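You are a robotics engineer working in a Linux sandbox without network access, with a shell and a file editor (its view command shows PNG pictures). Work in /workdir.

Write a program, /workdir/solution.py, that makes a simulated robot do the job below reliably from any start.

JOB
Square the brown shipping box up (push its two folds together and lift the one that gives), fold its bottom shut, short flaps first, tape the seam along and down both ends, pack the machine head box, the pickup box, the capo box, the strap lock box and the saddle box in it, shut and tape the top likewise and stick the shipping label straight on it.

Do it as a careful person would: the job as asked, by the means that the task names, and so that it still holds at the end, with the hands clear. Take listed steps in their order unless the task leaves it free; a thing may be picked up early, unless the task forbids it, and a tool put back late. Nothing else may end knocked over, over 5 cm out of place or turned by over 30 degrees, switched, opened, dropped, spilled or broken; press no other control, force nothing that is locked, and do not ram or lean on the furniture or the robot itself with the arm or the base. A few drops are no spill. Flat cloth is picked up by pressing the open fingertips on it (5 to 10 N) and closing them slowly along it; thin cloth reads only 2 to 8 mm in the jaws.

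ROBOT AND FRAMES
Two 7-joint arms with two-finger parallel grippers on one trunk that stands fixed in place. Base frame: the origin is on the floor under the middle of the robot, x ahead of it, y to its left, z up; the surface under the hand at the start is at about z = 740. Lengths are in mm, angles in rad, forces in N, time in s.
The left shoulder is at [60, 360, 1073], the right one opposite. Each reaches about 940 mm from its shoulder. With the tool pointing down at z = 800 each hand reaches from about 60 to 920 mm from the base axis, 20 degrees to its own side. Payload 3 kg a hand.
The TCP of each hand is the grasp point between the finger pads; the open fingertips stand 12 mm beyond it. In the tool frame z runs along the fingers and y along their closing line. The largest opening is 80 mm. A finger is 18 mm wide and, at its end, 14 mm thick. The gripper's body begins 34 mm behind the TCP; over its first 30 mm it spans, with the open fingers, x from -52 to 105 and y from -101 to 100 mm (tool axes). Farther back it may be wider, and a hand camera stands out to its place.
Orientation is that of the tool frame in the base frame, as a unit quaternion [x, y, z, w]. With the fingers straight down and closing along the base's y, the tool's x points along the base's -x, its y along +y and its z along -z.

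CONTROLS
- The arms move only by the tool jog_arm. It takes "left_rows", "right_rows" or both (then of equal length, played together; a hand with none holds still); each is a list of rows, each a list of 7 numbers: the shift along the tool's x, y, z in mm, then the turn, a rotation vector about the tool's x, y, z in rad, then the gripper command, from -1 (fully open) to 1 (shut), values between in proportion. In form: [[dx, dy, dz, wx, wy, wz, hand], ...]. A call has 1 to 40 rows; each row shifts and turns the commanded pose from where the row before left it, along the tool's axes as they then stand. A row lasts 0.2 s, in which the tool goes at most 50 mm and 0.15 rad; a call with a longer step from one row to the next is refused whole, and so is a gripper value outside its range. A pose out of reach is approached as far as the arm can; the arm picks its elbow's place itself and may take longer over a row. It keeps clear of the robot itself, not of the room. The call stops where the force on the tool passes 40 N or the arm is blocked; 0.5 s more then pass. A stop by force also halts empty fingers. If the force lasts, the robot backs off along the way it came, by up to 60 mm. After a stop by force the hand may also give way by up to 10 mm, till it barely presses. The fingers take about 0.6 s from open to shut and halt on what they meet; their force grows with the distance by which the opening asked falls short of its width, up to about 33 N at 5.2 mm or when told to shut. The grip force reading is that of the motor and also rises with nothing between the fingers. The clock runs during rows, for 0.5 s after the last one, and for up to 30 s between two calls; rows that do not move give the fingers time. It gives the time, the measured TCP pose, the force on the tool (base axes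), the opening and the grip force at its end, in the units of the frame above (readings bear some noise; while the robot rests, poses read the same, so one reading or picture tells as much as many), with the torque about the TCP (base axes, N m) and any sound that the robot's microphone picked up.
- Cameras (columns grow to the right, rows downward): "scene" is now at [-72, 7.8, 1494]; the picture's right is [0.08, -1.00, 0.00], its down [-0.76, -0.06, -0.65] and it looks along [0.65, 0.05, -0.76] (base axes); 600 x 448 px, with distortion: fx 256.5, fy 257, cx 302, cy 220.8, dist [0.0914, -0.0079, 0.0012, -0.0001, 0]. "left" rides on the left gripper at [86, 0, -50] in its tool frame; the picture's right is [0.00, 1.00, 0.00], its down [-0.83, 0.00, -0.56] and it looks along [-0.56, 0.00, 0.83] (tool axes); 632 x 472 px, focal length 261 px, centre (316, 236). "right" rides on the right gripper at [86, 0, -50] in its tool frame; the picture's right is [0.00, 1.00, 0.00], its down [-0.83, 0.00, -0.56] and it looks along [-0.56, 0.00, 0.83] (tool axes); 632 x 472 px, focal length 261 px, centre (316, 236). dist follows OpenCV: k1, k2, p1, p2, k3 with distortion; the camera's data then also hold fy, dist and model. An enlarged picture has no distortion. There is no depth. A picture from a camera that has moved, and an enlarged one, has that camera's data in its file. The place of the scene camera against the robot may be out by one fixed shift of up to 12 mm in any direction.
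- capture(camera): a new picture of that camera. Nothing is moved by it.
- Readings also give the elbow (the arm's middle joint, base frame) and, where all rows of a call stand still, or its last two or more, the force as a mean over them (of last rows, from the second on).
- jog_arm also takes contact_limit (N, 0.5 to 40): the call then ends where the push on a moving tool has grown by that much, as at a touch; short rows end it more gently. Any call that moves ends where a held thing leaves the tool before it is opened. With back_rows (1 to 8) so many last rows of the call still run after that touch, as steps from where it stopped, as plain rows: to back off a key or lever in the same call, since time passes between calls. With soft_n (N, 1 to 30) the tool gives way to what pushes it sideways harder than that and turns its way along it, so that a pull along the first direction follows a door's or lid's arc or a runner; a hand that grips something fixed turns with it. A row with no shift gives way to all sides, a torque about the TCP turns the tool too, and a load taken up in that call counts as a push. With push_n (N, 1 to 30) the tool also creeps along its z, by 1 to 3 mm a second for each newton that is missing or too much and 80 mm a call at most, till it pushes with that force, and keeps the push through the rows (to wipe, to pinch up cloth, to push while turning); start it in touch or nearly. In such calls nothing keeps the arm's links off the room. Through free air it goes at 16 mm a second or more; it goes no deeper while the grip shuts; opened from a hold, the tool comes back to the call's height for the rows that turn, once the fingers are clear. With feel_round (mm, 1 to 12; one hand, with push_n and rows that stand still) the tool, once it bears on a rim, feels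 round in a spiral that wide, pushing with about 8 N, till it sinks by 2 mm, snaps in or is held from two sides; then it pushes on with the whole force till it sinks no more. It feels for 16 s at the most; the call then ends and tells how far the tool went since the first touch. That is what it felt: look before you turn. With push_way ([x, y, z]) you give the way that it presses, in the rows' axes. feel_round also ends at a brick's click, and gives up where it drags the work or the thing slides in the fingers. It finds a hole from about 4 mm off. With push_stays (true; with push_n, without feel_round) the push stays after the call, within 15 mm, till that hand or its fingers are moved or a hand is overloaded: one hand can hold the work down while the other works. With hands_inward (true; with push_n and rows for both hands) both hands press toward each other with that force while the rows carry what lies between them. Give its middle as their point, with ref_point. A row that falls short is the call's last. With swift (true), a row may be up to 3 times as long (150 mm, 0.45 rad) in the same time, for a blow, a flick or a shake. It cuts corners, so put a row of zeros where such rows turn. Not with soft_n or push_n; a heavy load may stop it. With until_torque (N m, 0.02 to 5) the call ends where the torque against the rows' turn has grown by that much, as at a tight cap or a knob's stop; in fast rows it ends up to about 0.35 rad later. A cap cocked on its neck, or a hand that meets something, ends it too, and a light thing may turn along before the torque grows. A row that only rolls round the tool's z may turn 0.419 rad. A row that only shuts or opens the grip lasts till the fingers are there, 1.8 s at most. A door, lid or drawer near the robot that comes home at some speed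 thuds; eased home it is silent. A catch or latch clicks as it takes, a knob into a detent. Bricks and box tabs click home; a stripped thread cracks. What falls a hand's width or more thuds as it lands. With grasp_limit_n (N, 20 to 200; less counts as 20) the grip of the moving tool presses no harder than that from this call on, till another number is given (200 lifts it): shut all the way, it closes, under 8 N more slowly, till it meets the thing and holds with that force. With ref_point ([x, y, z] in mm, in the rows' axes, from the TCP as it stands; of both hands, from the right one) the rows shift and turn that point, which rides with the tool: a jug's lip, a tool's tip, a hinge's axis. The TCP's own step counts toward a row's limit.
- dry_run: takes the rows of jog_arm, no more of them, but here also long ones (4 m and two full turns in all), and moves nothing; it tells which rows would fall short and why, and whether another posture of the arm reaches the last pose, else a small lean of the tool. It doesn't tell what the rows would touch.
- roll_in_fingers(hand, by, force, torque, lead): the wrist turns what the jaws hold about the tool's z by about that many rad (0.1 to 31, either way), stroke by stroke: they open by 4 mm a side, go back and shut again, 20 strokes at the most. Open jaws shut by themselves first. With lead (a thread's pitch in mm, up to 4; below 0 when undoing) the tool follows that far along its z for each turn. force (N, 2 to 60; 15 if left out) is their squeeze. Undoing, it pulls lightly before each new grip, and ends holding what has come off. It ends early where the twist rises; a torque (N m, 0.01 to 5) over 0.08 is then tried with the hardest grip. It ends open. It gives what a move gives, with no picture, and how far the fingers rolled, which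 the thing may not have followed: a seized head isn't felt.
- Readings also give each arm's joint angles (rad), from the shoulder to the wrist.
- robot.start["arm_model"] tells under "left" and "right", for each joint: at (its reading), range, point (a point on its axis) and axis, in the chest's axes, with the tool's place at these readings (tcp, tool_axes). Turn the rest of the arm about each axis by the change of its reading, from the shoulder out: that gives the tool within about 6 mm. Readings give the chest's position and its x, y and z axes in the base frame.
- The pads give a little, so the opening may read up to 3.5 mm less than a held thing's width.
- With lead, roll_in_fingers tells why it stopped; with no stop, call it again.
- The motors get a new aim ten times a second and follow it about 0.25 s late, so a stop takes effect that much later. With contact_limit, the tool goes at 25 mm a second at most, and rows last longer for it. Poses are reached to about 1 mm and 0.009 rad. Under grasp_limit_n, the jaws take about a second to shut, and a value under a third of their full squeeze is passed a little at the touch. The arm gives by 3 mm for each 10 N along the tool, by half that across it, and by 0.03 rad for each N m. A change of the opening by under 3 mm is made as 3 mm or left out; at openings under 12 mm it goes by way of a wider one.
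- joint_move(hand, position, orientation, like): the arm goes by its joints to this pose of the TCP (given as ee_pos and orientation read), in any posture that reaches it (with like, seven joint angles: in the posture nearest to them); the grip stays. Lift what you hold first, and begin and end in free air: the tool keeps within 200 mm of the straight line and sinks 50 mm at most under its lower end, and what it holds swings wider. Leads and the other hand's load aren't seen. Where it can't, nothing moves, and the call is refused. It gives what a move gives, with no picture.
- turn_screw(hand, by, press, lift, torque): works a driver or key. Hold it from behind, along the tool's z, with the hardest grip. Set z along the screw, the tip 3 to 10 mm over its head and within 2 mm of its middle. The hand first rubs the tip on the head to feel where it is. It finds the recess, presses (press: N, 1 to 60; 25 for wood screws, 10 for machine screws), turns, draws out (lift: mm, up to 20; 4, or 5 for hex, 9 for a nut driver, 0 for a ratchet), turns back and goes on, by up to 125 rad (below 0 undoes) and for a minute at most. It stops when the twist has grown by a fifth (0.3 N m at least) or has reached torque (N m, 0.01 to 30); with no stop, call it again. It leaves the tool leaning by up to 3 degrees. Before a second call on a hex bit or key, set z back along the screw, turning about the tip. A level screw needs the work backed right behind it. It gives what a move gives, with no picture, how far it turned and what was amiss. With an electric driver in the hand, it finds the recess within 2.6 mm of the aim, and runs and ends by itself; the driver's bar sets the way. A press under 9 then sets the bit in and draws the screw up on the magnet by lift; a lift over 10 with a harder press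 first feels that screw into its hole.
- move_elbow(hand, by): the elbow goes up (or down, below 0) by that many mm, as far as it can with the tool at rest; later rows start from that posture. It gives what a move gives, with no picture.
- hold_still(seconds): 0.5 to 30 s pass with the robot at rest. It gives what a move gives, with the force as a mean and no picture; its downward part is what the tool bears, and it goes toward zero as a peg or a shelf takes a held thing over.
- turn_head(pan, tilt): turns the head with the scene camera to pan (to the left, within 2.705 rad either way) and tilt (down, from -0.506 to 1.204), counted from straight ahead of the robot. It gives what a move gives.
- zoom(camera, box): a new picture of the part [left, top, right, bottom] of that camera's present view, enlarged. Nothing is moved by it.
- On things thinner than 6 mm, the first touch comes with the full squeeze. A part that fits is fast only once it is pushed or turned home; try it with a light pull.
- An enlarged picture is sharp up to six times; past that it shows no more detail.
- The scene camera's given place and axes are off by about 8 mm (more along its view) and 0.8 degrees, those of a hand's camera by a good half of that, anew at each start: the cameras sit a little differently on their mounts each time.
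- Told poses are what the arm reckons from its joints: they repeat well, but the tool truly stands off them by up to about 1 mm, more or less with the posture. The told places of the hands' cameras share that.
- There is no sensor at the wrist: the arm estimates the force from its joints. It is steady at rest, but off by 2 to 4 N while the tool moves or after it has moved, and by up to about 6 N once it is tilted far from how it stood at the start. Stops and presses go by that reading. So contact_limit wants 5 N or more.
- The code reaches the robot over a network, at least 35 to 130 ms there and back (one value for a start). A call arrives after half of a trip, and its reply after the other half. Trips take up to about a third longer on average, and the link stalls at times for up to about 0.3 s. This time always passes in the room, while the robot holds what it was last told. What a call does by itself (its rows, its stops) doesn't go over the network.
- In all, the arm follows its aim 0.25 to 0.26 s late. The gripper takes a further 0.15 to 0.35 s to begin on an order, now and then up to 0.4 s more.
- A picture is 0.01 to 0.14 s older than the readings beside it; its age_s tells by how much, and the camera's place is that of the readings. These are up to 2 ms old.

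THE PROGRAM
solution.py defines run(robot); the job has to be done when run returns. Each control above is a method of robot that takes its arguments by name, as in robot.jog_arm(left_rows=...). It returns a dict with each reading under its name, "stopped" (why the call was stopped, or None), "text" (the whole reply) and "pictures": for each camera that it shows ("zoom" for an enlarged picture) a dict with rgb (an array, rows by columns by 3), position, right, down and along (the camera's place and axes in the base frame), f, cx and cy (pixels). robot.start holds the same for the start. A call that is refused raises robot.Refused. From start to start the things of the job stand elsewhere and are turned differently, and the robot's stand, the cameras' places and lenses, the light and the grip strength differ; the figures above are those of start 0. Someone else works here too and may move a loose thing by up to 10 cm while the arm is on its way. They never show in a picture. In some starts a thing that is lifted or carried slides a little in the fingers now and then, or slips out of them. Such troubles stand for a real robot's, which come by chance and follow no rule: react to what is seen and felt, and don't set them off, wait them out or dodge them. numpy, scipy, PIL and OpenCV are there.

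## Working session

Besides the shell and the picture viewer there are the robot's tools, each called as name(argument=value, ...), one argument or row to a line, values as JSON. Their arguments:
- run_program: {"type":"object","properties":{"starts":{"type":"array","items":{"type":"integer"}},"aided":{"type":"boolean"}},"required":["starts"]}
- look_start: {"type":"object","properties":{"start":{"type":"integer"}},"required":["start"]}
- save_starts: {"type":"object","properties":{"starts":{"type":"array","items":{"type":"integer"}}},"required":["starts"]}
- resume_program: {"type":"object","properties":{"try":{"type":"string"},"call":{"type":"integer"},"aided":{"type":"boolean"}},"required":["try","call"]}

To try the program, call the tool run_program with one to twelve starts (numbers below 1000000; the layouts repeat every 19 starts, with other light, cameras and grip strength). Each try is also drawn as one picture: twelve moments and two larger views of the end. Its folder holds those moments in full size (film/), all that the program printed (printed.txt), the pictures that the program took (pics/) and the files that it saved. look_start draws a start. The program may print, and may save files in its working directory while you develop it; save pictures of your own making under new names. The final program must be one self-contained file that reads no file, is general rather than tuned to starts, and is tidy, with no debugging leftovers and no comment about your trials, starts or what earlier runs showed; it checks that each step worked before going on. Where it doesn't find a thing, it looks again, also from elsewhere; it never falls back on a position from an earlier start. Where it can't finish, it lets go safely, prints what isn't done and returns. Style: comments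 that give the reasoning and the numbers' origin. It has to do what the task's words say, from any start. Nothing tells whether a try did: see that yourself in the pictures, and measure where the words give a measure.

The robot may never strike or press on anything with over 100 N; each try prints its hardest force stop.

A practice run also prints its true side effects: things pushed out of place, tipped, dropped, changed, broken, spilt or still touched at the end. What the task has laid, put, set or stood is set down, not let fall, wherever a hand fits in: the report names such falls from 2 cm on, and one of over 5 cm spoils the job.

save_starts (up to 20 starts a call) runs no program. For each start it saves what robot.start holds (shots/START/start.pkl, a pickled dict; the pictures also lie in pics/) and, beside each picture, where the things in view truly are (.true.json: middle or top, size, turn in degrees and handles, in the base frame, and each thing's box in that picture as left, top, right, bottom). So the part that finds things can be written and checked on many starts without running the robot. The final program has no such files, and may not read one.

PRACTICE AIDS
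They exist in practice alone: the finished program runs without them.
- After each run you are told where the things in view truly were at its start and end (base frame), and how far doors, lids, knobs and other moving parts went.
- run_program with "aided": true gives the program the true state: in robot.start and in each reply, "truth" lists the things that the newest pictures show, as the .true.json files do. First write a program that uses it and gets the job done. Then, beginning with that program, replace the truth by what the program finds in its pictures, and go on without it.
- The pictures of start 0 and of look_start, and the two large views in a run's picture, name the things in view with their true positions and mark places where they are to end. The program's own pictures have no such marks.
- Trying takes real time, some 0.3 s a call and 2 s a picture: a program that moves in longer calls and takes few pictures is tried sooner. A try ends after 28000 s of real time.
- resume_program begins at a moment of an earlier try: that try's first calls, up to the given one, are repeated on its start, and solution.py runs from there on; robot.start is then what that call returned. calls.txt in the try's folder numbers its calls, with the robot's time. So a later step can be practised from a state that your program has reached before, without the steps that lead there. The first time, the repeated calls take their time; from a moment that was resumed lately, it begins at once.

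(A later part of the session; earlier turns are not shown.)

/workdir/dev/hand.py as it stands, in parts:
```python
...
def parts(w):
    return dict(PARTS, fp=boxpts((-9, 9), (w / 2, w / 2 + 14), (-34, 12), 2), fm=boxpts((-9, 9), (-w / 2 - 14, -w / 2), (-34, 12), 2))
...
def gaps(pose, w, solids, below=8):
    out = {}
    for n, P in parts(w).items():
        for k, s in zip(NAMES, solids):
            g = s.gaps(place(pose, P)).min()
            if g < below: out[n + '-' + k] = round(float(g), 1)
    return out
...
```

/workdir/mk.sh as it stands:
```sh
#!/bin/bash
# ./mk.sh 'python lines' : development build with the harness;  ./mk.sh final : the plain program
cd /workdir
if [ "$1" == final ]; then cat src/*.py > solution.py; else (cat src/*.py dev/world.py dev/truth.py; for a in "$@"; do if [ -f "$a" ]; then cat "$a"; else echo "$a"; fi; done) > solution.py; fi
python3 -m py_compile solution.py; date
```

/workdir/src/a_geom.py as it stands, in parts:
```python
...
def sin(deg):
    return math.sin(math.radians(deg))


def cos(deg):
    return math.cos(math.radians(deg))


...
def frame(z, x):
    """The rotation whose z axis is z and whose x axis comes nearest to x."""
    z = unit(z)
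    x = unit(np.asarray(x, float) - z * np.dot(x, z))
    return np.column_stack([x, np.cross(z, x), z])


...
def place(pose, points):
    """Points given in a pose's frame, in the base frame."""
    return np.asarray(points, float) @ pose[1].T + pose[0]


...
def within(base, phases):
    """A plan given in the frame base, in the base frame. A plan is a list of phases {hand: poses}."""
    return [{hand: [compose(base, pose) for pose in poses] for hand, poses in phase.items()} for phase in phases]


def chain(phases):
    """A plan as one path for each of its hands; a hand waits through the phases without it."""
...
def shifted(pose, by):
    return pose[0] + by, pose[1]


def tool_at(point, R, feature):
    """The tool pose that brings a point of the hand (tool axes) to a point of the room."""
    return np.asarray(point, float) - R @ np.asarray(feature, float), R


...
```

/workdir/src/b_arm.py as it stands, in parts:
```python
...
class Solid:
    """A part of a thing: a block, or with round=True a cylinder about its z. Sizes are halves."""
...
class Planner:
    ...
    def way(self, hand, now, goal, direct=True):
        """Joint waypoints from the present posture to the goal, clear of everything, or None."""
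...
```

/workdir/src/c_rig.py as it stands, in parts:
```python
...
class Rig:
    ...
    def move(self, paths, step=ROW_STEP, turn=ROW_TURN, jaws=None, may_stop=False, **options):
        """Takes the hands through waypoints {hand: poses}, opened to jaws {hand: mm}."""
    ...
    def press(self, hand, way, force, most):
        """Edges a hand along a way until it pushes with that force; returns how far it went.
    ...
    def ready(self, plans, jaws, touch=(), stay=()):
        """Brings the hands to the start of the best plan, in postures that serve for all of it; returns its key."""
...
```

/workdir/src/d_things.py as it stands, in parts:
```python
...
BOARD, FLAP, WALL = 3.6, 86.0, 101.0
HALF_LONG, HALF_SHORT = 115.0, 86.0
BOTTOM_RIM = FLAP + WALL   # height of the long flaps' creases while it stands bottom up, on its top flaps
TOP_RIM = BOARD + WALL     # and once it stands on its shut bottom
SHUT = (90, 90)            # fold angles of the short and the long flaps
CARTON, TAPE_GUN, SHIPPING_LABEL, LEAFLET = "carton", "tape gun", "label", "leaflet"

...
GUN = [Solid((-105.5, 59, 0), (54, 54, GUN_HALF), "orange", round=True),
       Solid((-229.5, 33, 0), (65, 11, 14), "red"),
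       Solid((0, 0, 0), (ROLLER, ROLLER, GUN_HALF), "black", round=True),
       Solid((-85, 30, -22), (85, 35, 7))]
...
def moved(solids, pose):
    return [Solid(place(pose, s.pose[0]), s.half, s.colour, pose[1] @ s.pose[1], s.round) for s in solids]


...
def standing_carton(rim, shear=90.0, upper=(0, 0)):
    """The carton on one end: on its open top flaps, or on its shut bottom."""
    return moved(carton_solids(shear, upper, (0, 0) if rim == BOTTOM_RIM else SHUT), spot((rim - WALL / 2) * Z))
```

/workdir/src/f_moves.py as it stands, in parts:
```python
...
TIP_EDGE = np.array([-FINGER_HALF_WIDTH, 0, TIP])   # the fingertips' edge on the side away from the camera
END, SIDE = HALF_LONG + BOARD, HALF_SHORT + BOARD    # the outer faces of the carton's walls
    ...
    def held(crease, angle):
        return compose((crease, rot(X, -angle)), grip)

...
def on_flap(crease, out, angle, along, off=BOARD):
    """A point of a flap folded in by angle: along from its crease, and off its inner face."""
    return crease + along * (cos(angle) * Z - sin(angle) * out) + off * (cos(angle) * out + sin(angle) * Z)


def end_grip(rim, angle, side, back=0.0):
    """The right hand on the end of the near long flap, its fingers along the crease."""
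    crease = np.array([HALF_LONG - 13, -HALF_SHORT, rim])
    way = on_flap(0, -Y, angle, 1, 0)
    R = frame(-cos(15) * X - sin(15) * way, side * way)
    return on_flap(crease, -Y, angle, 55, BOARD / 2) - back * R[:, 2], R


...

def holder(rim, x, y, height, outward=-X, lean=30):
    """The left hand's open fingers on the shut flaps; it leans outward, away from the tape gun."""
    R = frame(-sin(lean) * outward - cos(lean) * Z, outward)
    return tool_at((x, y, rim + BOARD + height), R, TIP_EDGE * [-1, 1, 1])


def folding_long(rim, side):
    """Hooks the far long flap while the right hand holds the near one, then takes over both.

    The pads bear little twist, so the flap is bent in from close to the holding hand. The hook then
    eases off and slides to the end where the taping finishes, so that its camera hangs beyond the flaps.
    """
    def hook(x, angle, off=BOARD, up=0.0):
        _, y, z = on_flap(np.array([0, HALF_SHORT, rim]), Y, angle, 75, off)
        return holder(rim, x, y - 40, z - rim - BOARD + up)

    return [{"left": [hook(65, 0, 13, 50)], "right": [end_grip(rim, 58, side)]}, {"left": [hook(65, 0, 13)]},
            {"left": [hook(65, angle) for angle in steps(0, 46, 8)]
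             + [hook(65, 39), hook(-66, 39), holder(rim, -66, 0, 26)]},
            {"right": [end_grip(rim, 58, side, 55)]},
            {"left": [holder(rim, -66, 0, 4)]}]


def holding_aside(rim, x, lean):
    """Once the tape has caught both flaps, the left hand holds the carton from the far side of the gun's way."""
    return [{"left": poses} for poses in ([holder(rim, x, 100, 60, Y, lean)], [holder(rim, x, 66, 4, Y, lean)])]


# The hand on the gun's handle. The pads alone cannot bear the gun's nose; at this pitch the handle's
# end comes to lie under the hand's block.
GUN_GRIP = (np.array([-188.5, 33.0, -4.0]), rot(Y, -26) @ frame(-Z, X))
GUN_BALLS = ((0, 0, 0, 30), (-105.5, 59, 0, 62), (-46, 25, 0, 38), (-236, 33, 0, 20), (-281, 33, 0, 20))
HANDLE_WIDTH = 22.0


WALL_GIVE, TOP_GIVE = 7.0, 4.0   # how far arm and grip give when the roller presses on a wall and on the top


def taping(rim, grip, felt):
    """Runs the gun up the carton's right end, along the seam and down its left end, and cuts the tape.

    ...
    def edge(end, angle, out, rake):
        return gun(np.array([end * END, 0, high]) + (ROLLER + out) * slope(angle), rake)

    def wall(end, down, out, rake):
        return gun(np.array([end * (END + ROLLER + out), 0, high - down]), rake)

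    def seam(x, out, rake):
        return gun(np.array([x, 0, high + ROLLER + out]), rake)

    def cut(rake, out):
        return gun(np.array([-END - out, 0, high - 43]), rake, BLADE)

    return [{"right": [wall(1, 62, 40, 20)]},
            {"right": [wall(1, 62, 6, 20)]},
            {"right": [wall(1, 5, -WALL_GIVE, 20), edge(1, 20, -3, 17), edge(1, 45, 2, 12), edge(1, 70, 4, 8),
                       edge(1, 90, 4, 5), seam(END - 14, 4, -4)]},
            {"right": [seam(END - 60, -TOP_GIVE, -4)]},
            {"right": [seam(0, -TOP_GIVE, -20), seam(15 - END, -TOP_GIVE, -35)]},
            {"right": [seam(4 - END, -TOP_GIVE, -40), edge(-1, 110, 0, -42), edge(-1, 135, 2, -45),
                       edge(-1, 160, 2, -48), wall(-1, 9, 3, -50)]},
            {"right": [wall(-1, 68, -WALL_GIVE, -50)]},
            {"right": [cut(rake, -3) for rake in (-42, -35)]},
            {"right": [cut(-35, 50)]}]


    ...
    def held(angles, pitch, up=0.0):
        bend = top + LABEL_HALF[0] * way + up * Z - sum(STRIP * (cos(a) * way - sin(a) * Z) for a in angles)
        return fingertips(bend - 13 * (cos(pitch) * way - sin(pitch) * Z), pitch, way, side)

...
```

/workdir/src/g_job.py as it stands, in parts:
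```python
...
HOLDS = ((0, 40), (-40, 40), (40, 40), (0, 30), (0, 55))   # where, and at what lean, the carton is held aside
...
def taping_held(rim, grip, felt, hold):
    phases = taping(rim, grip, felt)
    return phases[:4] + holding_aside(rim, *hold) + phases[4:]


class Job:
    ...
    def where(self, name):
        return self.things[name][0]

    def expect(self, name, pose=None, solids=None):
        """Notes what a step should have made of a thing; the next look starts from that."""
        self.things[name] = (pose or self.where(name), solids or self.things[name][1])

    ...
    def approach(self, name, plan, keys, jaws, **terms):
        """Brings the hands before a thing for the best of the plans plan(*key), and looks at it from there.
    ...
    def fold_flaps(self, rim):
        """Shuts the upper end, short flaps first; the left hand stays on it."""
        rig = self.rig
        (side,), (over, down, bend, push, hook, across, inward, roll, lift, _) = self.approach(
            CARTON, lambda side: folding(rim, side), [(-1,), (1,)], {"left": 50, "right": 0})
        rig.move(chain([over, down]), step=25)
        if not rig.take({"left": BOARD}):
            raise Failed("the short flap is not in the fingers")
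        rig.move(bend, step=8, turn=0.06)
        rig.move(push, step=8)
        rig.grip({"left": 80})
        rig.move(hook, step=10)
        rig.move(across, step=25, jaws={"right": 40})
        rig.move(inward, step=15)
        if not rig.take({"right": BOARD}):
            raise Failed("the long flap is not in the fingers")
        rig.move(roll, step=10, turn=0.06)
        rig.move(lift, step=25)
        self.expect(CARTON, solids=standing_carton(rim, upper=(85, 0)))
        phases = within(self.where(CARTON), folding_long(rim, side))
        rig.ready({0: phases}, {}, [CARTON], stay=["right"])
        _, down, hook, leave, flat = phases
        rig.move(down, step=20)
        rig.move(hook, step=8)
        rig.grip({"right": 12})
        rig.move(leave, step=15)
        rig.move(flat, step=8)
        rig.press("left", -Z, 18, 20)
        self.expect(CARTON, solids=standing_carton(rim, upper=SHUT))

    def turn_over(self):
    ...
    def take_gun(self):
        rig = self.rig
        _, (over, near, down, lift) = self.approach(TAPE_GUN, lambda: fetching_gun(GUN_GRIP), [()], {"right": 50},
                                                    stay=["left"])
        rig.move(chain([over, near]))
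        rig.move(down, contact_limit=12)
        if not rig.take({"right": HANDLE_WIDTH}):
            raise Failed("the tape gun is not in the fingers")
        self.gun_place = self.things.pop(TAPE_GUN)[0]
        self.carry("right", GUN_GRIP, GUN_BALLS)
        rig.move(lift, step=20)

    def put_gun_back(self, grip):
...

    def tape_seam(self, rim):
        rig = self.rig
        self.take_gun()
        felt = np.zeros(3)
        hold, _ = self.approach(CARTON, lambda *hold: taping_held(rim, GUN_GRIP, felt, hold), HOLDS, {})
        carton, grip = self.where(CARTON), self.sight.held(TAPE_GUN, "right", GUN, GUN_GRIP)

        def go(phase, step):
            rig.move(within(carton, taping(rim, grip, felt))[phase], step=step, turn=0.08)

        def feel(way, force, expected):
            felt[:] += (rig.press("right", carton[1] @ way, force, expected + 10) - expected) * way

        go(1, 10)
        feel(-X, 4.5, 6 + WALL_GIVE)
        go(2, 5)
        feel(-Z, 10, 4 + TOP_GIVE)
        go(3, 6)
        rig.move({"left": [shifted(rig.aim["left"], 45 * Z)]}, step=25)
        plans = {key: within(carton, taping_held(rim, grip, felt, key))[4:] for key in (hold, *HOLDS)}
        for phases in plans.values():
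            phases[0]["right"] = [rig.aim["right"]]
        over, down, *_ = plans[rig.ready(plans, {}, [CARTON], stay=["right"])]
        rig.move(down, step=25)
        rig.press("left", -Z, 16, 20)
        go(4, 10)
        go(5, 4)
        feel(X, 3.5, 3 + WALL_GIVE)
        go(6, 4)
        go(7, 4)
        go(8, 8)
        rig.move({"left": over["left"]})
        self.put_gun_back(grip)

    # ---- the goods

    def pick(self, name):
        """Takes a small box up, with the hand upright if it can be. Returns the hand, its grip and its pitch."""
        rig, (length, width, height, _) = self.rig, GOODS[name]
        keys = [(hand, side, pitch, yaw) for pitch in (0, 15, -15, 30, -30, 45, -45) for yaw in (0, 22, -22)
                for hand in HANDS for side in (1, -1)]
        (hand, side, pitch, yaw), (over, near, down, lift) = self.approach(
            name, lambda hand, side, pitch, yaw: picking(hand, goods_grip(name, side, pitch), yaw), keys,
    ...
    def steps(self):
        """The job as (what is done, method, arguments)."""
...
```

resume_program(
  try="runs/053_start6",
  call=53,
  aided=true,
)

```text
start 6: the program ran to its end; ended at 242 s after 134 calls; force stops 0; side effects: post carton back bottom is still touched; post gun is still touched; picture: runs/056_start6/film.png
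truly, at the start (base frame, mm): brown shipping box middle [535.0, 171.0, 742.0], turned -90.0 degrees; machine head box middle [726.0, 376.0, 759.0], turned -90.0 degrees; brown shipping box inside top [490.0, 171.0, 829.0], turned -90.0 degrees; pickup box middle [411.0, 440.0, 758.0], turned -83.0 degrees; capo box middle [594.0, 447.0, 754.0], turned -87.0 degrees; strap lock box middle [798.0, 248.0, 755.0], turned -62.0 degrees; saddle box middle [821.0, 36.0, 752.0], turned -68.0 degrees; shipping label middle [680.0, -380.0, 815.0], turned -90.0 degrees; brown shipping box back wall middle [535.0, -1.0, 752.0], turned to 178.0 degrees (shut 90.0, open 0.0); red tape gun middle [548.0, -216.0, 769.0], turned 2.0 degrees; brown shipping box back bottom flap middle [441.0, -1.0, 752.0], turned to 0.0 degrees (shut 90.0, open 0.0); brown shipping box back top flap middle [629.0, -1.0, 752.0], turned to 0.0 degrees (shut 90.0, open 0.0); brown shipping box left bottom flap middle [445.0, 200.0, 749.0], turned to 0.0 degrees (shut 90.0, open 0.0); brown shipping box front bottom flap middle [441.0, 171.0, 742.0], turned to 0.0 degrees (shut 90.0, open 0.0); brown shipping box left wall middle [535.0, 200.0, 749.0], turned to 2.0 degrees (shut 90.0, open 0.0); brown shipping box front top flap middle [629.0, 171.0, 742.0], turned to 0.0 degrees (shut 90.0, open 0.0)
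truly, at the end (base frame, mm): brown shipping box middle [469.0, 0.0, 877.0], turned -45.0 degrees; machine head box middle [726.0, 376.0, 759.0], turned -90.0 degrees; brown shipping box inside top [532.0, 61.0, 922.0], turned -45.0 degrees; pickup box middle [411.0, 440.0, 758.0], turned -83.0 degrees; capo box middle [594.0, 447.0, 754.0], turned -87.0 degrees; shipping label middle [680.0, -380.0, 815.0], turned -90.0 degrees; brown shipping box back bottom flap middle [561.0, 94.0, 928.0], turned to 90.3 degrees (shut 90.0, open 0.0); brown shipping box back wall middle [592.0, 125.0, 877.0], turned to 89.3 degrees (shut 90.0, open 0.0); red tape gun middle [394.0, 193.0, 1046.0], turned -48.0 degrees; brown shipping box left bottom flap middle [480.0, 115.0, 924.0], turned to 90.0 degrees (shut 90.0, open 0.0); brown shipping box right bottom flap middle [582.0, 10.0, 924.0], turned to 90.0 degrees (shut 90.0, open 0.0); brown shipping box front bottom flap middle [500.0, 30.0, 928.0], turned to 90.2 degrees (shut 90.0, open 0.0); brown shipping box left wall middle [449.0, 145.0, 877.0], turned to 90.7 degrees (shut 90.0, open 0.0); brown shipping box right wall middle [613.0, -21.0, 877.0], turned to 90.7 degrees (shut 90.0, open 0.0); brown shipping box back top flap middle [592.0, 125.0, 783.0], turned to 0.2 degrees (shut 90.0, open 0.0); brown shipping box right top flap middle [613.0, -21.0, 787.0], turned to 0.7 degrees (shut 90.0, open 0.0)
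truly, parts that move: brown shipping box back wall turns from 90 (shut) to 0 (open) degrees: 178 at the start, 89.1 to 178 on the way, 89.3 at the end; brown shipping box back bottom flap turns from 90 (shut) to 0 (open) degrees: 0 at the start, 0 to 90.3 on the way, 90.3 at the end; brown shipping box back top flap turns from 90 (shut) to 0 (open) degrees: 0 at the start, -3.4 to 0.5 on the way, 0.2 at the end; brown shipping box left bottom flap turns from 90 (shut) to 0 (open) degrees: 0 at the start, 0 to 90.5 on the way, 90 at the end; brown shipping box front bottom flap turns from 90 (shut) to 0 (open) degrees: 0 at the start, -0.4 to 90.3 on the way, 90.2 at the end; brown shipping box left wall turns from 90 (shut) to 0 (open) degrees: 2 at the start, 2 to 90.9 on the way, 90.7 at the end; brown shipping box front top flap turns from 90 (shut) to 0 (open) degrees: 0 at the start, 0 to 2.6 on the way, 2.4 at the end; brown shipping box right bottom flap turns from 90 (shut) to 0 (open) degrees: 0.3 at the start, 0.3 to 90.5 on the way, 90 at the end
  2.6 16.4] d[ 1.5 -0.2  5.5] w79.9 | r F[-2.2  2.6 -5.5] d[-0.9  0.8  0.3] w22.4
      peek #168  BOX [469.0, 0.0, 877.0] y-45.0 t90 bbf:90.3 fbf:90.2 lbf:90 lw:90.6 rbf:90 rw:90.6
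   234 #169 return _tr(g, paths, *a, **k)      l F[-1.   2.3 16.7] d[ 1.5 -0.3  5.5] w79.9 | r F[-1.9  3.2 -5.2] d[-1.3  0.8  0.6] w22.4
      peek #170  BOX [469.0, 0.0, 877.0] y-45.0 t90 bbf:90.3 fbf:90.2 lbf:90 lw:90.6 rbf:90 rw:90.6
   235 #171 return _tr(g, paths, *a, **k)      l F[-0.8  2.5 16.3] d[ 1.5 -0.3  5.5] w79.9 | r F[-2.3  2.2 -5.1] d[-0.9  0.9  0.3] w22.4
      peek #172  BOX [469.0, 0.0, 877.0] y-45.0 t90 bbf:90.3 fbf:90.2 lbf:90 lw:90.6 rbf:90 rw:90.6
   236 #173 return _tr(g, paths, *a, **k)      l F[-1.1  2.4 16.6] d[ 1.5 -0.3  5.5] w79.9 | r F[-2.2  2.8 -5.2] d[-1.5  0.9  0.5] w22.8
      peek #174  BOX [469.0, 0.0, 877.0] y-45.0 t90 bbf:90.3 fbf:90.2 lbf:90 lw:90.6 rbf:90 rw:90.6
   237 #175 return _tr(g, paths, *a, **k)      l F[-1.1  2.5 16.7] d[ 1.5 -0.2  5.5] w79.9 | r F[-2.5  2.2 -7.2] d[-1.6  0.9  0.3] w23.1
      peek #176  BOX [469.0, 0.0, 877.0] y-45.0 t90 bbf:90.3 fbf:90.2 lbf:90 lw:90.6 rbf:90 rw:90.6
   238 #177 return _tr(g, paths, *a, **k)      l F[-1.   2.4 16.7] d[ 1.4 -0.3  5.5] w79.9 | r F[-2.7  2.5 -6.4] d[-1.5  1.3  0.6] w23.1
      peek #178  BOX [469.0, 0.0, 877.0] y-45.0 t90 bbf:90.3 fbf:90.2 lbf:90 lw:90.7 rbf:90 rw:90.6
   239 #179 return _tr(g, paths, *a, **k)      l F[-0.9  2.3 16.7] d[ 1.5 -0.2  5.5] w79.9 | r F[-2.8  2.3 -6.8] d[-0.8  0.9  0.4] w23.4
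      peek #180  BOX [469.0, 0.0, 877.0] y-45.0 t90 bbf:90.3 fbf:90.2 lbf:90 lw:90.7 rbf:90 rw:90.6
   NOTE #181 jog_arm ['heard: rip']
   240 #181 return _tr(g, paths, *a, **k)      l F[-0.9  2.4 16.6] d[ 1.4 -0.2  5.5] w79.9 | r F[-3.8  1.6 -5.9] d[-0.8  0.6  1. ] w23.8
      peek #182  BOX [469.0, 0.0, 877.0] y-45.0 t90 bbf:90.3 fbf:90.2 lbf:90 lw:90.7 rbf:90 rw:90.6
   241 #183 return _tr(g, paths, *a, **k)      l F[-0.9  2.4 16.4] d[ 1.4 -0.2  5.5] w79.9 | r F[-3.7  1.8 -5.9] d[-1.3  1.3  0.7] w23.8
      peek #184  BOX [469.0, 0.0, 877.0] y-45.0 t90 bbf:90.3 fbf:90.2 lbf:90 lw:90.7 rbf:90 rw:90.7
   242 #185 return _tr(g, paths, *a, **k)      l F[-0.9  2.3 16.6] d[ 1.4 -0.2  5.5] w79.9 | r F[-3.3  2.1 -6.4] d[-1.1  1.1  0.7] w24.1
      peek #186  BOX [469.0, 0.0, 877.0] y-45.0 t90 bbf:90.3 fbf:90.2 lbf:90 lw:90.7 rbf:90 rw:90.7
FAILED the right hand met nothing to press on
      peek #187 end BOX [469.0, 0.0, 877.0] y-45.0 t90 bbf:90.3 fbf:90.2 lbf:90 lw:90.7 rbf:90 rw:90.7
```

```bash
cd /workdir; grep -v "^      peek.*bbf:90.[0-9] fbf:90" runs/056_start6/printed.txt | cut -c1-190 | sed 's/return _tr(g, paths, \*a, \*\*k)  *//' | sed -n 12,90p; ls runs/056_start6/pics | tail -3
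```

```text
   118 #67 l F[-1.1  1.9  5.4] d[ 1.2 -0.6  1.5] w79.9 | r F[ 0.7 -0.7  2. ] d[-0.3  0.6 -0.1] w39.9
   120 #68 l F[-1.1  1.2  5.3] d[ 1.2 -0.6  1.5] w79.9 | r F[ 0.  -0.2  2.4] d[-0.4 -0.4  0. ] w39.9
   122 #69 l F[-1.6 -0.6  5. ] d[ 0.5 -1.5  1.5] w79.9 | r F[1.2 1.7 3.1] d[-0.2 -0.2  0. ] w3.3
   127 #70 l F[-1.   0.8  5.1] d[ 1.2 -0.9  1.6] w79.9 | r F[ 0.2 -0.3  3.9] d[-0.4 -0.9 -0.5] w3.3
   129 #71 l F[-0.6  1.6  0.3] d[-0.  -0.   0.7] w79.9
   plan 0 1.5
   135 #74 l F[0.  0.1 0.8] d[0.1 0.7 0.4] w79.9
   137 #75 for part in (P[:3], P[3:7], P[7:8] l F[4.4 4.4 0. ] d[2.2 2.1 0.1] w79.9
      peek #76  BOX [471.0, 4.0, 878.0] y-48.0 t90 bbf:12.8 fbf:57.4 lbf:88.6 lw:88.7 rbf:87.1 rw:88.7
[0.08, -0.18, 0.15] [-3.  -3.2  2.4]
   139 #77 for part in (P[:3], P[3:7], P[7:8] l F[4.4 5.6 2.2] d[2.1 2.5 1.6] w79.9 | r F[-3.3 -4.5  2.7] d[-1.2 -2.3 -1. ] w3.3
      peek #78  BOX [471.0, 3.0, 878.0] y-48.0 t90 bbf:42.9 fbf:57.6 lbf:88.4 lw:89 rbf:87.7 rw:89
[0.04, -0.03, 0.1] [-3.3 -4.5  2.7]
   140 #79 for part in (P[:3], P[3:7], P[7:8] l F[2.4 3.  1.4] d[1.2 1.1 0.8] w79.9
      peek #80  BOX [471.0, 4.0, 878.0] y-48.0 t90 bbf:37.7 fbf:57.6 lbf:88.4 lw:89 rbf:87.4 rw:89
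[0.02, -0.07, 0.13] [-2.3 -3.4  2.5]
   144 #81 for part in (P[:3], P[3:7], P[7:8] l F[4.1 0.7 1.3] d[0.7 0.5 0.9] w79.9
      peek #82  BOX [469.0, 0.0, 877.0] y-45.0 t90 bbf:33.6 fbf:57.2 lbf:87.2 lw:90.9 rbf:88.5 rw:90.9
[0.19, -0.05, 0.48] [-2.1 -0.7  1.6]
   146 #83 for part in (P[:3], P[3:7], P[7:8] l F[ 0.9  3.4 18.3] d[0.7 1.9 8.5] w79.9
      peek #84  BOX [468.0, 0.0, 877.0] y-45.0 t90 bbf:46.9 fbf:58.8 lbf:87.7 lw:90.7 rbf:88.4 rw:90.7
[-0.13, 0.28, 0.38] [-1.9 -0.5  2.8]
   147 #85 l F[ 1.3  2.8 10.2] d[0.4 1.7 5.2] w79.9 | r F[-0.5 -0.9  2.3] d[-0.9 -0.6 -0.5] w12.5
   148 #86 l F[3.  0.  9.2] d[0.8 0.9 5.1] w79.9 | r F[0.4 1.1 1.9] d[-0.9 -0.5 -0.1] w12.5
   150 #87 l F[ 2.1  0.3 16.1] d[0.4 1.7 6.7] w79.5
   151 #88 l F[ 2.   1.1 15.4] d[0.9 1.8 6.3] w79.5
   152 #89 l F[ 1.9  0.9 14.5] d[-0.1  1.2  5.6] w79.5
   153 #90 l F[ 1.7  0.5 13.5] d[0.5 1.6 5.7] w79.2
   154 #91 l F[ 1.5  0.5 15.2] d[0.5 1.6 5.8] w78.9
   155 #92 l F[ 1.2  0.7 19.8] d[0.8 2.  8.4] w78.9
   156 #93 l F[ 1.5  2.  27.5] d[ 0.7  1.9 11.3] w78.9
   156 #94 l F[ 0.9  2.1 32.6] d[ 0.7  1.9 13.3] w78.9
== step 5 at call 94, clock 156, real 145: tape its bottom
   plan () 1.5
   166 #99 l F[ 0.7  1.7 33. ] d[ 0.7  1.8 13.3] w78.9 | r F[0.6 0.3 0.1] d[-0.7  0.1  0.4] w50.5
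      peek #100  BOX [467.0, -2.0, 877.0] y-45.0 t90 bbf:90.3 btf:-1.8 fbf:90.3 lbf:90 lw:90.6 rbf:90 rw:90.6
   look #103 tape gun moved [0. 0.] 0.0 
   168 #104 l F[ 0.4  0.9 33. ] d[ 0.6  1.8 13.3] w78.9 | r F[ 1.7 -0.8 -0.2] d[-1.  -0.5  0.4] w50.5
      peek #105  BOX [467.0, -2.0, 877.0] y-45.0 t90 bbf:90.3 btf:-1.8 fbf:90.3 lbf:90 lw:90.6 rbf:90 rw:90.6
   170 #106 l F[ 0.7  2.1 33. ] d[ 0.7  1.8 13.3] w78.9 | r F[-1.3 -0.4  3.9] d[-0.8  0.1  1.7] w50.5
      peek #107  BOX [467.0, -2.0, 877.0] y-45.0 t90 bbf:90.3 btf:-1.8 fbf:90.3 lbf:90 lw:90.6 rbf:90 rw:90.6
   172 #108 l F[ 0.9  1.6 32.7] d[ 0.7  1.8 13.3] w78.9 | r F[-0.8 -1.6  2.7] d[-0.9  0.   1.2] w22.1
      peek #109  BOX [467.0, -2.0, 877.0] y-45.0 t90 bbf:90.3 btf:-1.8 fbf:90.3 lbf:90 lw:90.6 rbf:90 rw:90.6
   175 #110 l F[ 0.4  2.  32.9] d[ 0.7  1.8 13.3] w78.9 | r F[-0.2  0.3 -5.5] d[ 0.5 -0.4  0. ] w22.1
      peek #111  BOX [467.0, -2.0, 877.0] y-45.0 t90 bbf:90.3 btf:-1.8 fbf:90.3 lbf:90 lw:90.6 rbf:90 rw:90.6
   plan (0, 55) 1.5
   look #115 carton moved [-0.6 -7. ] 3.0 BOX [467.0, -2.0, 877.0] y-45.0 t90 bbf:90.3 btf:-1.8 fbf:90.3 lbf:90 lw:90.6 rbf:90 rw:90.6
   held tape gun centre off [0.9 0.1 0.1] [array([-233.9,   32.2,   -2.2])]
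   186 #119 l F[ 1.2  1.5 32.3] d[ 0.8  1.8 13.3] w79.2 | r F[ 0.5 -0.8 -4.5] d[ 0.9  0.5 -0.2] w22.1
      peek #120  BOX [467.0, -2.0, 877.0] y-45.0 t90 bbf:90.3 btf:-1.8 fbf:90.3 lbf:90 lw:90.6 rbf:90 rw:90.6
   187 #121 l F[ 0.6  1.7 33.1] d[ 0.8  1.8 13.3] w79.2 | r F[ 1.2 -0.8 -4.1] d[ 0.6  0.1 -0.5] w22.1
      peek #122  BOX [467.0, -2.0, 877.0] y-45.0 t90 bbf:90.3 btf:-1.8 fbf:90.3 lbf:90 lw:90.6 rbf:90 rw:90.6
   188 #123 l F[ 0.5  1.6 33.1] d[ 0.8  1.8 13.3] w79.2 | r F[ 0.9 -0.9 -3.7] d[ 0.3 -0.1  0.2] w22.1
      peek #124  BOX [467.0, -2.0, 877.0] y-45.0 t90 bbf:90.3 btf:-1.8 fbf:90.3 lbf:90 lw:90.6 rbf:90 rw:90.6
   189 #125 l F[ 0.6  1.6 33.2] d[ 0.8  1.8 13.3] w79.2 | r F[ 1.4 -1.4 -3.8] d[0.5 0.1 0.3] w22.1
      peek #126  BOX [467.0, -2.0, 877.0] y-45.0 t90 bbf:90.3 btf:-1.8 fbf:90.3 lbf:90 lw:90.6 rbf:90 rw:90.6
   190 #127 l F[ 0.6  1.7 33.1] d[ 0.8  1.8 13.3] w79.2 | r F[ 1.7 -2.6 -5. ] d[ 0.3 -0.3  0.5] w22.1
      peek #128  BOX [467.0, -2.0, 877.0] y-45.0 t90 bbf:90.3 btf:-1.8 fbf:90.3 lbf:90 lw:90.6 rbf:90 rw:90.6
   191 #129 l F[ 0.5  1.7 32.9] d[ 0.7  1.8 13.3] w79.2 | r F[ 3.1 -3.8 -4.3] d[ 0.9 -1.1 -0.1] w22.1
      peek #130  BOX [467.0, -2.0, 877.0] y-45.0 t90 bbf:90.3 btf:-1.8 fbf:90.3 lbf:90 lw:90.6 rbf:90 rw:90.6
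   192 #131 l F[ 0.4  1.9 33.2] d[ 0.7  1.8 13.3] w79.2 | r F[ 3.7 -4.2 -4.7] d[ 1.5 -1.3 -0.6] w22.1
      peek #132  BOX [467.0, -2.0, 877.0] y-45.0 t90 bbf:90.3 btf:-1.8 fbf:90.3 lbf:90 lw:90.6 rbf:90 rw:90.6
   NOTE #133 jog_arm ['heard: rip']
   200 #133 l F[ 0.9  1.4 32.7] d[ 0.8  1.8 13.3] w79.2 | r F[ 0.5 -1.5 -4.8] d[ 0.2 -0.6 -0.2] w22.1
      peek #134  BOX [467.0, -2.0, 877.0] y-45.0 t90 bbf:90.3 btf:-1.7 fbf:90.3 lbf:90 lw:90.6 rbf:90 rw:90.6
   201 #135 l F[ 0.6  1.4 32.9] d[ 0.8  1.8 13.3] w79.2 | r F[ 1.1 -1.5 -4.7] d[ 0.4 -0.6 -0. ] w22.1
      peek #136  BOX [467.0, -2.0, 877.0] y-45.0 t90 bbf:90.3 btf:-1.7 fbf:90.3 lbf:90 lw:90.6 rbf:90 rw:90.6
   NOTE #137 jog_arm ['heard: rip']
   202 #137 l F[ 0.9  1.6 32.9] d[ 0.8  1.8 13.3] w79.2 | r F[ 0.4 -1.2  1.3] d[ 0.3 -0.6  1.6] w22.1
      peek #138  BOX [467.0, -2.0, 877.0] y-45.0 t90 bbf:90.3 btf:-1.7 fbf:90.3 lbf:90 lw:90.6 rbf:90 rw:90.6
   203 #139 l F[ 1.5  1.5 32.5] d[ 0.8  1.8 13.3] w79.2 | r F[ 0.7 -2.1  5.6] d[-0.  -1.   3.1] w22.1
      peek #140  BOX [467.0, -2.0, 877.0] y-45.0 t90 bbf:90.3 btf:-1.7 fbf:90.3 lbf:90 lw:90.6 rbf:90 rw:90.6
   NOTE #141 jog_arm ['heard: rip']
   205 #141 l F[ 1.2  1.6 32.6] d[ 0.7  1.8 13.3] w79.2 | r F[ 1.4 -2.4  5.4] d[ 0.6 -1.4  3.1] w22.1
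      peek #142  BOX [467.0, -2.0, 877.0] y-45.0 t90 bbf:90.3 btf:-1.7 fbf:90.3 lbf:90 lw:90.6 rbf:90 rw:90.6
   207 #143 l F[ 0.9 -0.1 -0.2] d[-0.7  0.2  0.1] w79.9
   plan (0, 55) 1.5
   212 #147 l F[-0.4  2.5  1.6] d[-0.2  0.   0.3] w79.9
   213 #149 l F[-0.9  2.3  1.5] d[-0.4 -0.3 -0.3] w79.9
210_scene.png
211_scene.json
211_scene.png
```

```bash
cd /workdir; grep -v "^      peek.*bbf:90.[0-9] fbf:90" runs/056_start6/printed.txt | cut -c1-190 | sed 's/return _tr(g, paths, \*a, \*\*k)  *//' | sed -n 90,125p; python3 - <<'E'
import glob,re
fs=sorted(glob.glob('/workdir/runs/056_start6/pics/*_scene.png'))
print(len(fs), [f[-13:-10] for f in fs][-30:])
E
```

```text
   213 #149 l F[-0.9  2.3  1.5] d[-0.4 -0.3 -0.3] w79.9
   214 #151 l F[-1.3  2.7  2.5] d[-0.1 -0.1 -0.3] w79.9
   216 #153 l F[-1.2  2.6  9. ] d[ 0.5 -0.4  2.6] w79.9
   216 #155 l F[-1.   3.  16.1] d[ 1.1 -0.7  5.4] w79.9
   NOTE #157 jog_arm ['heard: rip, rip, rip, rip, rip']
   223 #157 l F[-0.7  2.3 15.9] d[ 1.3 -0.3  5.3] w79.9 | r F[ 0.6 -1.9  1.3] d[ 0.5 -1.2  1. ] w22.1
   228 #159 l F[-0.4  2.2 16.4] d[ 1.6 -0.3  5.3] w79.9 | r F[-2.   0.8 -5.1] d[-0.3 -0.1 -0.5] w22.1
   229 #161 l F[-0.9  2.4 16.5] d[ 1.3 -0.2  5.4] w79.9 | r F[-2.4  2.  -5.2] d[-1.   0.5 -0. ] w22.1
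   230 #163 l F[-1.   2.2 16.3] d[ 1.3 -0.2  5.4] w79.9 | r F[-2.6  2.2 -5.6] d[-1.1  0.7  0.2] w22.1
   NOTE #165 jog_arm ['heard: rip']
   232 #165 l F[-0.9  2.5 16.2] d[ 1.5 -0.2  5.5] w79.9 | r F[-2.2  2.9 -6. ] d[-1.6  0.3  0.7] w22.1
   232 #167 l F[-0.8  2.6 16.4] d[ 1.5 -0.2  5.5] w79.9 | r F[-2.2  2.6 -5.5] d[-0.9  0.8  0.3] w22.4
   234 #169 l F[-1.   2.3 16.7] d[ 1.5 -0.3  5.5] w79.9 | r F[-1.9  3.2 -5.2] d[-1.3  0.8  0.6] w22.4
   235 #171 l F[-0.8  2.5 16.3] d[ 1.5 -0.3  5.5] w79.9 | r F[-2.3  2.2 -5.1] d[-0.9  0.9  0.3] w22.4
   236 #173 l F[-1.1  2.4 16.6] d[ 1.5 -0.3  5.5] w79.9 | r F[-2.2  2.8 -5.2] d[-1.5  0.9  0.5] w22.8
   237 #175 l F[-1.1  2.5 16.7] d[ 1.5 -0.2  5.5] w79.9 | r F[-2.5  2.2 -7.2] d[-1.6  0.9  0.3] w23.1
   238 #177 l F[-1.   2.4 16.7] d[ 1.4 -0.3  5.5] w79.9 | r F[-2.7  2.5 -6.4] d[-1.5  1.3  0.6] w23.1
   239 #179 l F[-0.9  2.3 16.7] d[ 1.5 -0.2  5.5] w79.9 | r F[-2.8  2.3 -6.8] d[-0.8  0.9  0.4] w23.4
   NOTE #181 jog_arm ['heard: rip']
   240 #181 l F[-0.9  2.4 16.6] d[ 1.4 -0.2  5.5] w79.9 | r F[-3.8  1.6 -5.9] d[-0.8  0.6  1. ] w23.8
   241 #183 l F[-0.9  2.4 16.4] d[ 1.4 -0.2  5.5] w79.9 | r F[-3.7  1.8 -5.9] d[-1.3  1.3  0.7] w23.8
   242 #185 l F[-0.9  2.3 16.6] d[ 1.4 -0.2  5.5] w79.9 | r F[-3.3  2.1 -6.4] d[-1.1  1.1  0.7] w24.1
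FAILED the right hand met nothing to press on
44 ['152', '154', '156', '158', '160', '162', '164', '166', '168', '172', '174', '176', '178', '180', '182', '184', '186', '188', '190', '192', '194', '196', '198', '200', '202', '204', '206', '208', '210', '211']
```

View /workdir/runs/056_start6/film.png

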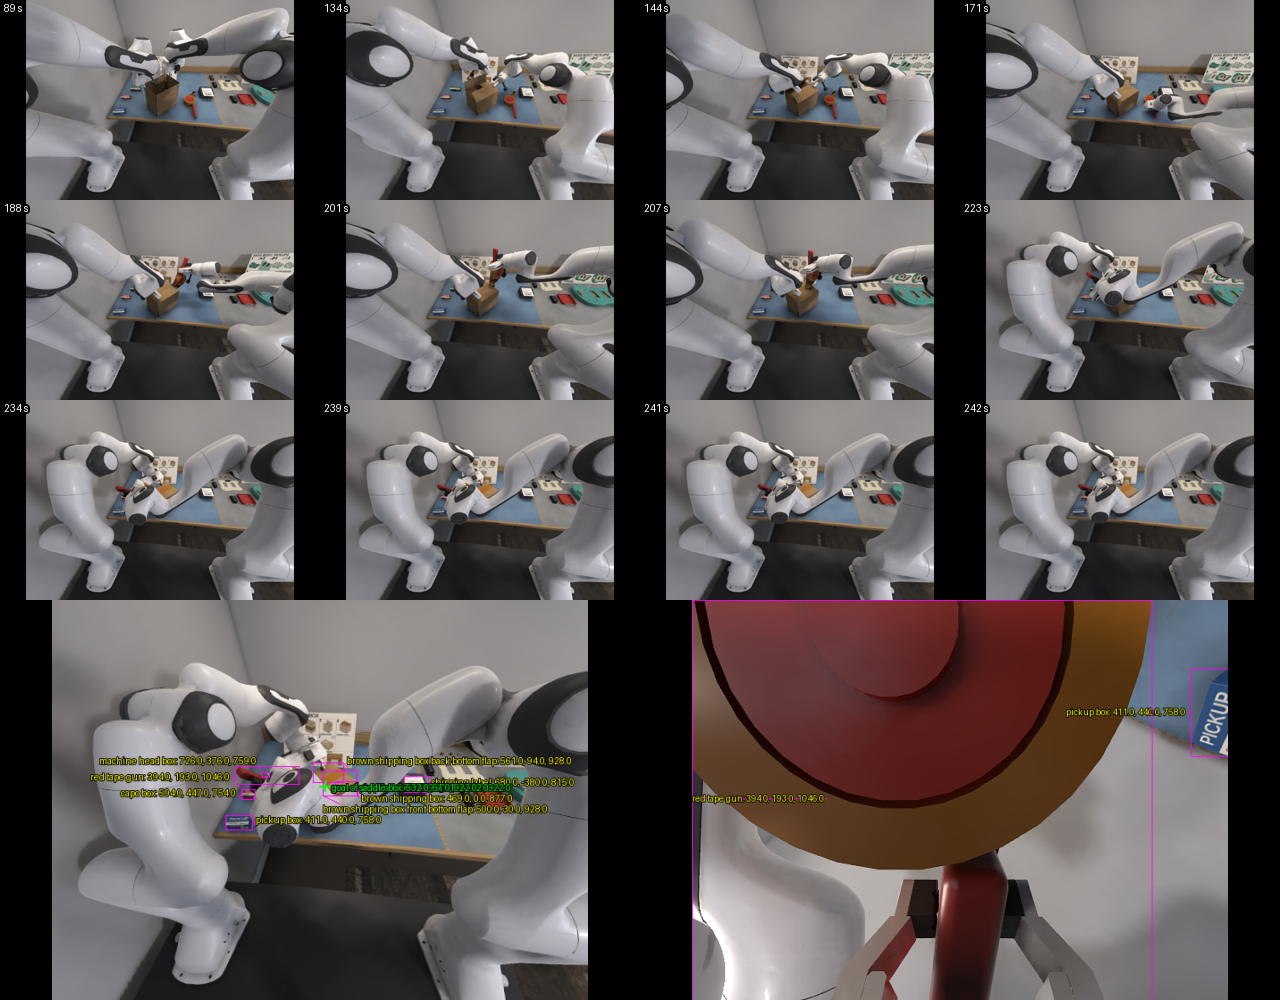

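```bash
cd /workdir
python3 - <<'E'
p='src/f_moves.py'; s=open(p).read()
a=s.index('def holder('); b=s.index('# The hand on the gun')
s=s[:a]+'''def holder(rim, x, y, height, outward=-X, lean=30):
    """The left hand's open fingers on the shut flaps; it leans outward, away from the other hand."""
    R = frame(-sin(lean) * outward - cos(lean) * Z, outward)
    return tool_at((x, y, rim + BOARD + height), R, TIP_EDGE * [-1, 1, 1])


def folding_long(rim, side):
    """Hooks the far long flap while the right hand holds the near one, then presses both flat.

    The pads bear little twist, so this is done close to the holding hand. Left alone, the flaps
    spring back to about 50 degrees.
    """
    def at(y, height):
        return holder(rim, 45, y, height, lean=18)

    def hook(angle, off=BOARD, up=0.0):
        _, y, z = on_flap(np.array([0, HALF_SHORT, -BOARD]), Y, angle, 75, off)
        return at(y - 40, z + up)

    return [{"left": [hook(0, 16, 50)], "right": [end_grip(rim, 58, side)]}, {"left": [hook(0, 16)]},
            {"left": [hook(angle) for angle in steps(0, 46, 8)] + [at(0, 26)]},
            {"right": [end_grip(rim, 58, side, 55)]},
            {"left": [at(0, -6)]}, {"left": [at(0, 90)]}]


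def holding(rim):
    """Holds both long flaps down near the end where the taping finishes; the camera hangs beyond them.

    The arm gives by 0.4 mm for each N, so the hand bears down with about 22 N.
    """
    return [{"left": [holder(rim, -66, 0, height)]} for height in (90, -9)]


def holding_aside(rim, x, lean):
    """Once the tape has caught both flaps, the left hand holds the carton from the far side of the gun's way."""
    return [{"left": [pose]} for pose in (holder(rim, x, 100, 60, Y, lean), holder(rim, x, 66, 10, Y, lean),
                                          holder(rim, x, 66, -7, Y, lean))]


'''+s[b:]
s=s.replace('''            {"right": [seam(4 - END, -TOP_GIVE, -40), edge(-1, 110, 0, -42), edge(-1, 135, 2, -45),
                       edge(-1, 160, 2, -48), wall(-1, 9, 3, -50)]},
            {"right": [wall(-1, 68, -WALL_GIVE, -50)]},
            {"right": [cut(rake, -3) for rake in (-42, -35)]},
''','''            {"right": [seam(4 - END, -TOP_GIVE, -40), edge(-1, 110, 0, -42), edge(-1, 135, 2, -45),
                       edge(-1, 160, 2, -48), wall(-1, 5, 0, -50), wall(-1, 11, -WALL_GIVE, -50),
                       wall(-1, 68, -WALL_GIVE, -50)]},
            {"right": [cut(rake, -3) for rake in (-42, -35)]},
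''')
open(p,'w').write(s)
p='src/g_job.py'; s=open(p).read()
s=s.replace('''        _, down, hook, leave, flat = phases
''','''        _, down, hook, leave, flat, away = phases
''').replace('''        rig.press("left", -Z, 18, 20)
        self.expect(CARTON, solids=standing_carton(rim, upper=SHUT))
''','''        rig.move(away, step=20)
        self.expect(CARTON, solids=standing_carton(rim, upper=AJAR))
''').replace('"""Shuts the upper end, short flaps first; the left hand stays on it."""','"""Folds the upper end\'s flaps, the short ones first."""')
a=s.index('    def tape_seam'); b=s.index('    # ---- the goods')
s=s[:a]+'''    def tape_seam(self, rim):
        rig = self.rig
        self.take_gun()
        felt = np.zeros(3)
        hold, _ = self.approach(CARTON, lambda *hold: taping_held(rim, GUN_GRIP, felt, hold), HOLDS, {})
        grip = self.sight.held(TAPE_GUN, "right", GUN, GUN_GRIP)
        before, *start = taping(rim, grip, felt)[:4]
        over, down = holding(rim)
        _, (over, down, *_) = self.approach(CARTON, lambda: [over | before, down, *start], [()], {"left": 80},
                                            stay=["right"])
        carton = self.where(CARTON)

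        def go(phase, step):
            rig.move(within(carton, taping(rim, grip, felt))[phase], step=step, turn=0.08)

        def feel(way, force, expected):
            felt[:] += (rig.press("right", carton[1] @ way, force, expected + 10) - expected) * way

        rig.move(chain([over, down]), step=12)
        self.expect(CARTON, solids=standing_carton(rim, upper=SHUT))
        go(1, 10)
        feel(-X, 4.5, 6 + WALL_GIVE)
        go(2, 5)
        feel(-Z, 10, 4 + TOP_GIVE)
        go(3, 6)
        rig.move({"left": [shifted(rig.aim["left"], 55 * Z)]}, step=25)
        plans = {key: within(carton, taping_held(rim, grip, felt, key))[4:] for key in (hold, *HOLDS)}
        for phases in plans.values():
            phases[0]["right"] = [rig.aim["right"]]
        over, near, down, *_ = plans[rig.ready(plans, {}, [CARTON], stay=["right"])]
        rig.move(chain([near, down]), step=15)
        go(4, 10)
        go(5, 4)
        go(6, 4)
        go(7, 8)
        rig.move({"left": over["left"]})
        self.put_gun_back(grip)

'''+s[b:]
s=s.replace('''[()], {"right": 50},
                                                    stay=["left"])''','''[()], {"right": 50})''')
open(p,'w').write(s)
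p='src/d_things.py'; s=open(p).read()
s=s.replace('''SHUT = (90, 90)            # fold angles of the short and the long flaps
''','''SHUT, AJAR = (90, 90), (87, 50)   # fold angles of the short and the long flaps, taped and sprung back
''')
open(p,'w').write(s)
E
cat > /tmp/c.py <<'E'
exec(open('/workdir/dev/hand.py').read())
rim = BOTTOM_RIM
P = folding_long(rim, -1); e = P[0]['right'][0]
RH = [Solid((0,0,-72),(19,100,38)), Solid((0,0,-11),(9,20,23)), Solid((92,0,-64),(18,17,17)), Solid((-40,0,-63),(13,17,19))]
RH = moved(RH, e)
for p, B in zip(P[1]['left'] + P[2]['left'], [0, *steps(0, 46, 8), 58]): print(B, p[0], gaps(p, 80, carton(rim, 88, 88, 58, B)), min(s.gaps(place(p, Q)).min() for s in RH for Q in parts(80).values()).round())
for h, a in ((20, 66), (10, 77), (0, 90)): print(gaps(holder(rim, 45, 0, h, lean=18), 80, carton(rim, 88, 88, a, a), 15))
for h, a in ((90, 45), (60, 45), (42, 47), (20, 66), (10, 77), (0, 90)): print(gaps(holder(rim, -66, 0, h), 80, carton(rim, 88, 88, a, a), 15))
E
python3 /tmp/c.py; python3 dev/fake.py 6 -v
```

```text
0 [ 49.9  62.  276.2] {} 67.0
0.0 [ 49.9  49.6 276.2] {'fp-B': -0.0} 58.0
7.666666666666667 [ 49.9  39.6 276. ] {'fp-B': -0.0} 51.0
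15.333333333333334 [ 49.9  29.6 274.5] {'fp-B': 0.0} 44.0
23.0 [ 49.9  20.  271.6] {'fp-B': 0.0} 38.0
30.666666666666668 [ 49.9  10.8 267.5] {'fp-B': -0.0} 34.0
38.333333333333336 [ 49.9   2.3 262.3] {'fp-B': 0.0} 31.0
46.0 [ 49.9  -5.4 255.9] {'fp-B': -0.0} 28.0
58 [ 49.9   0.  230.8] {'cam-A': 5.9, 'cam-B': 5.9, 'fp-B': -1.8, 'fm-A': -1.8} 26.0
{'cam-A': 10.2, 'cam-B': 10.2, 'fp-B': -0.8, 'fm-A': -0.8}
{'fp-R': 11.1, 'fp-B': -0.7, 'fm-R': 11.1, 'fm-A': -0.7}
{'fp-R': 1.2, 'fp-B': -0.0, 'fm-R': 1.2, 'fm-A': -0.0}
{}
{'fp-B': 8.8, 'fm-A': 8.8}
{'fp-B': -1.6, 'fm-A': -1.6}
{'fp-B': -0.8, 'fm-A': -0.8}
{'fp-L': 11.9, 'fp-B': -0.7, 'fm-L': 11.9, 'fm-A': -0.7}
{'fp-L': 1.9, 'fp-B': -0.0, 'fm-L': 1.9, 'fm-A': -0.0}
L6 [3 W(535,65,-47)n1:0.3] [6 0.3#2] [7 W(535,65,-47)n1:0.5] [8 0.4#4] [9 -0.1#3 
   (-1, 6) 
     l res 2.3 (j7 0.39 ph2) clear 15 ph2 [carton -0 link4] q0 [-0.3  0.2  0.8  2.1 -0.2  0.8  1.4] 
     mutual 410 ph1 links 4 1 at [ 439.   90. 1157.] 
] [10 -0.2#0 
   (1, 0) 
     l res 2.8 (j4 0.82 ph1) clear 13 ph2 [carton -2 link4] q0 [ 0.5  0.1  0.1  2.2 -0.   0.9 -1.8] 
     mutual 343 ph1 links 4 1 at [ 402.   42. 1074.] 
] [12 0.1#80 0.6#43] clock 711 cpu 66
```

```bash
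cd /workdir; sed -i 's/holder(rim, 45, y, height, lean=18)/holder(rim, 56, y, height, lean=15)/' src/f_moves.py; sed -i 's/\[over | before, down/[{**over, **before}, down/' src/g_job.py; python3 dev/fake.py 6 5 -v
cat > /tmp/t.py <<'E'
def before(job,i): PEEK[0]=i>=6
E
./mk.sh 'aid()' 'UNTIL=7' 'FROM=(53,4)' /tmp/t.py;  (nohup python3 dev/fake.py all -v > /tmp/fake_all.txt 2>&1 &)
```

```text
L6 [3 W(535,65,-47)n1:0.3] clock 231 cpu 24
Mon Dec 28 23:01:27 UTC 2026
```

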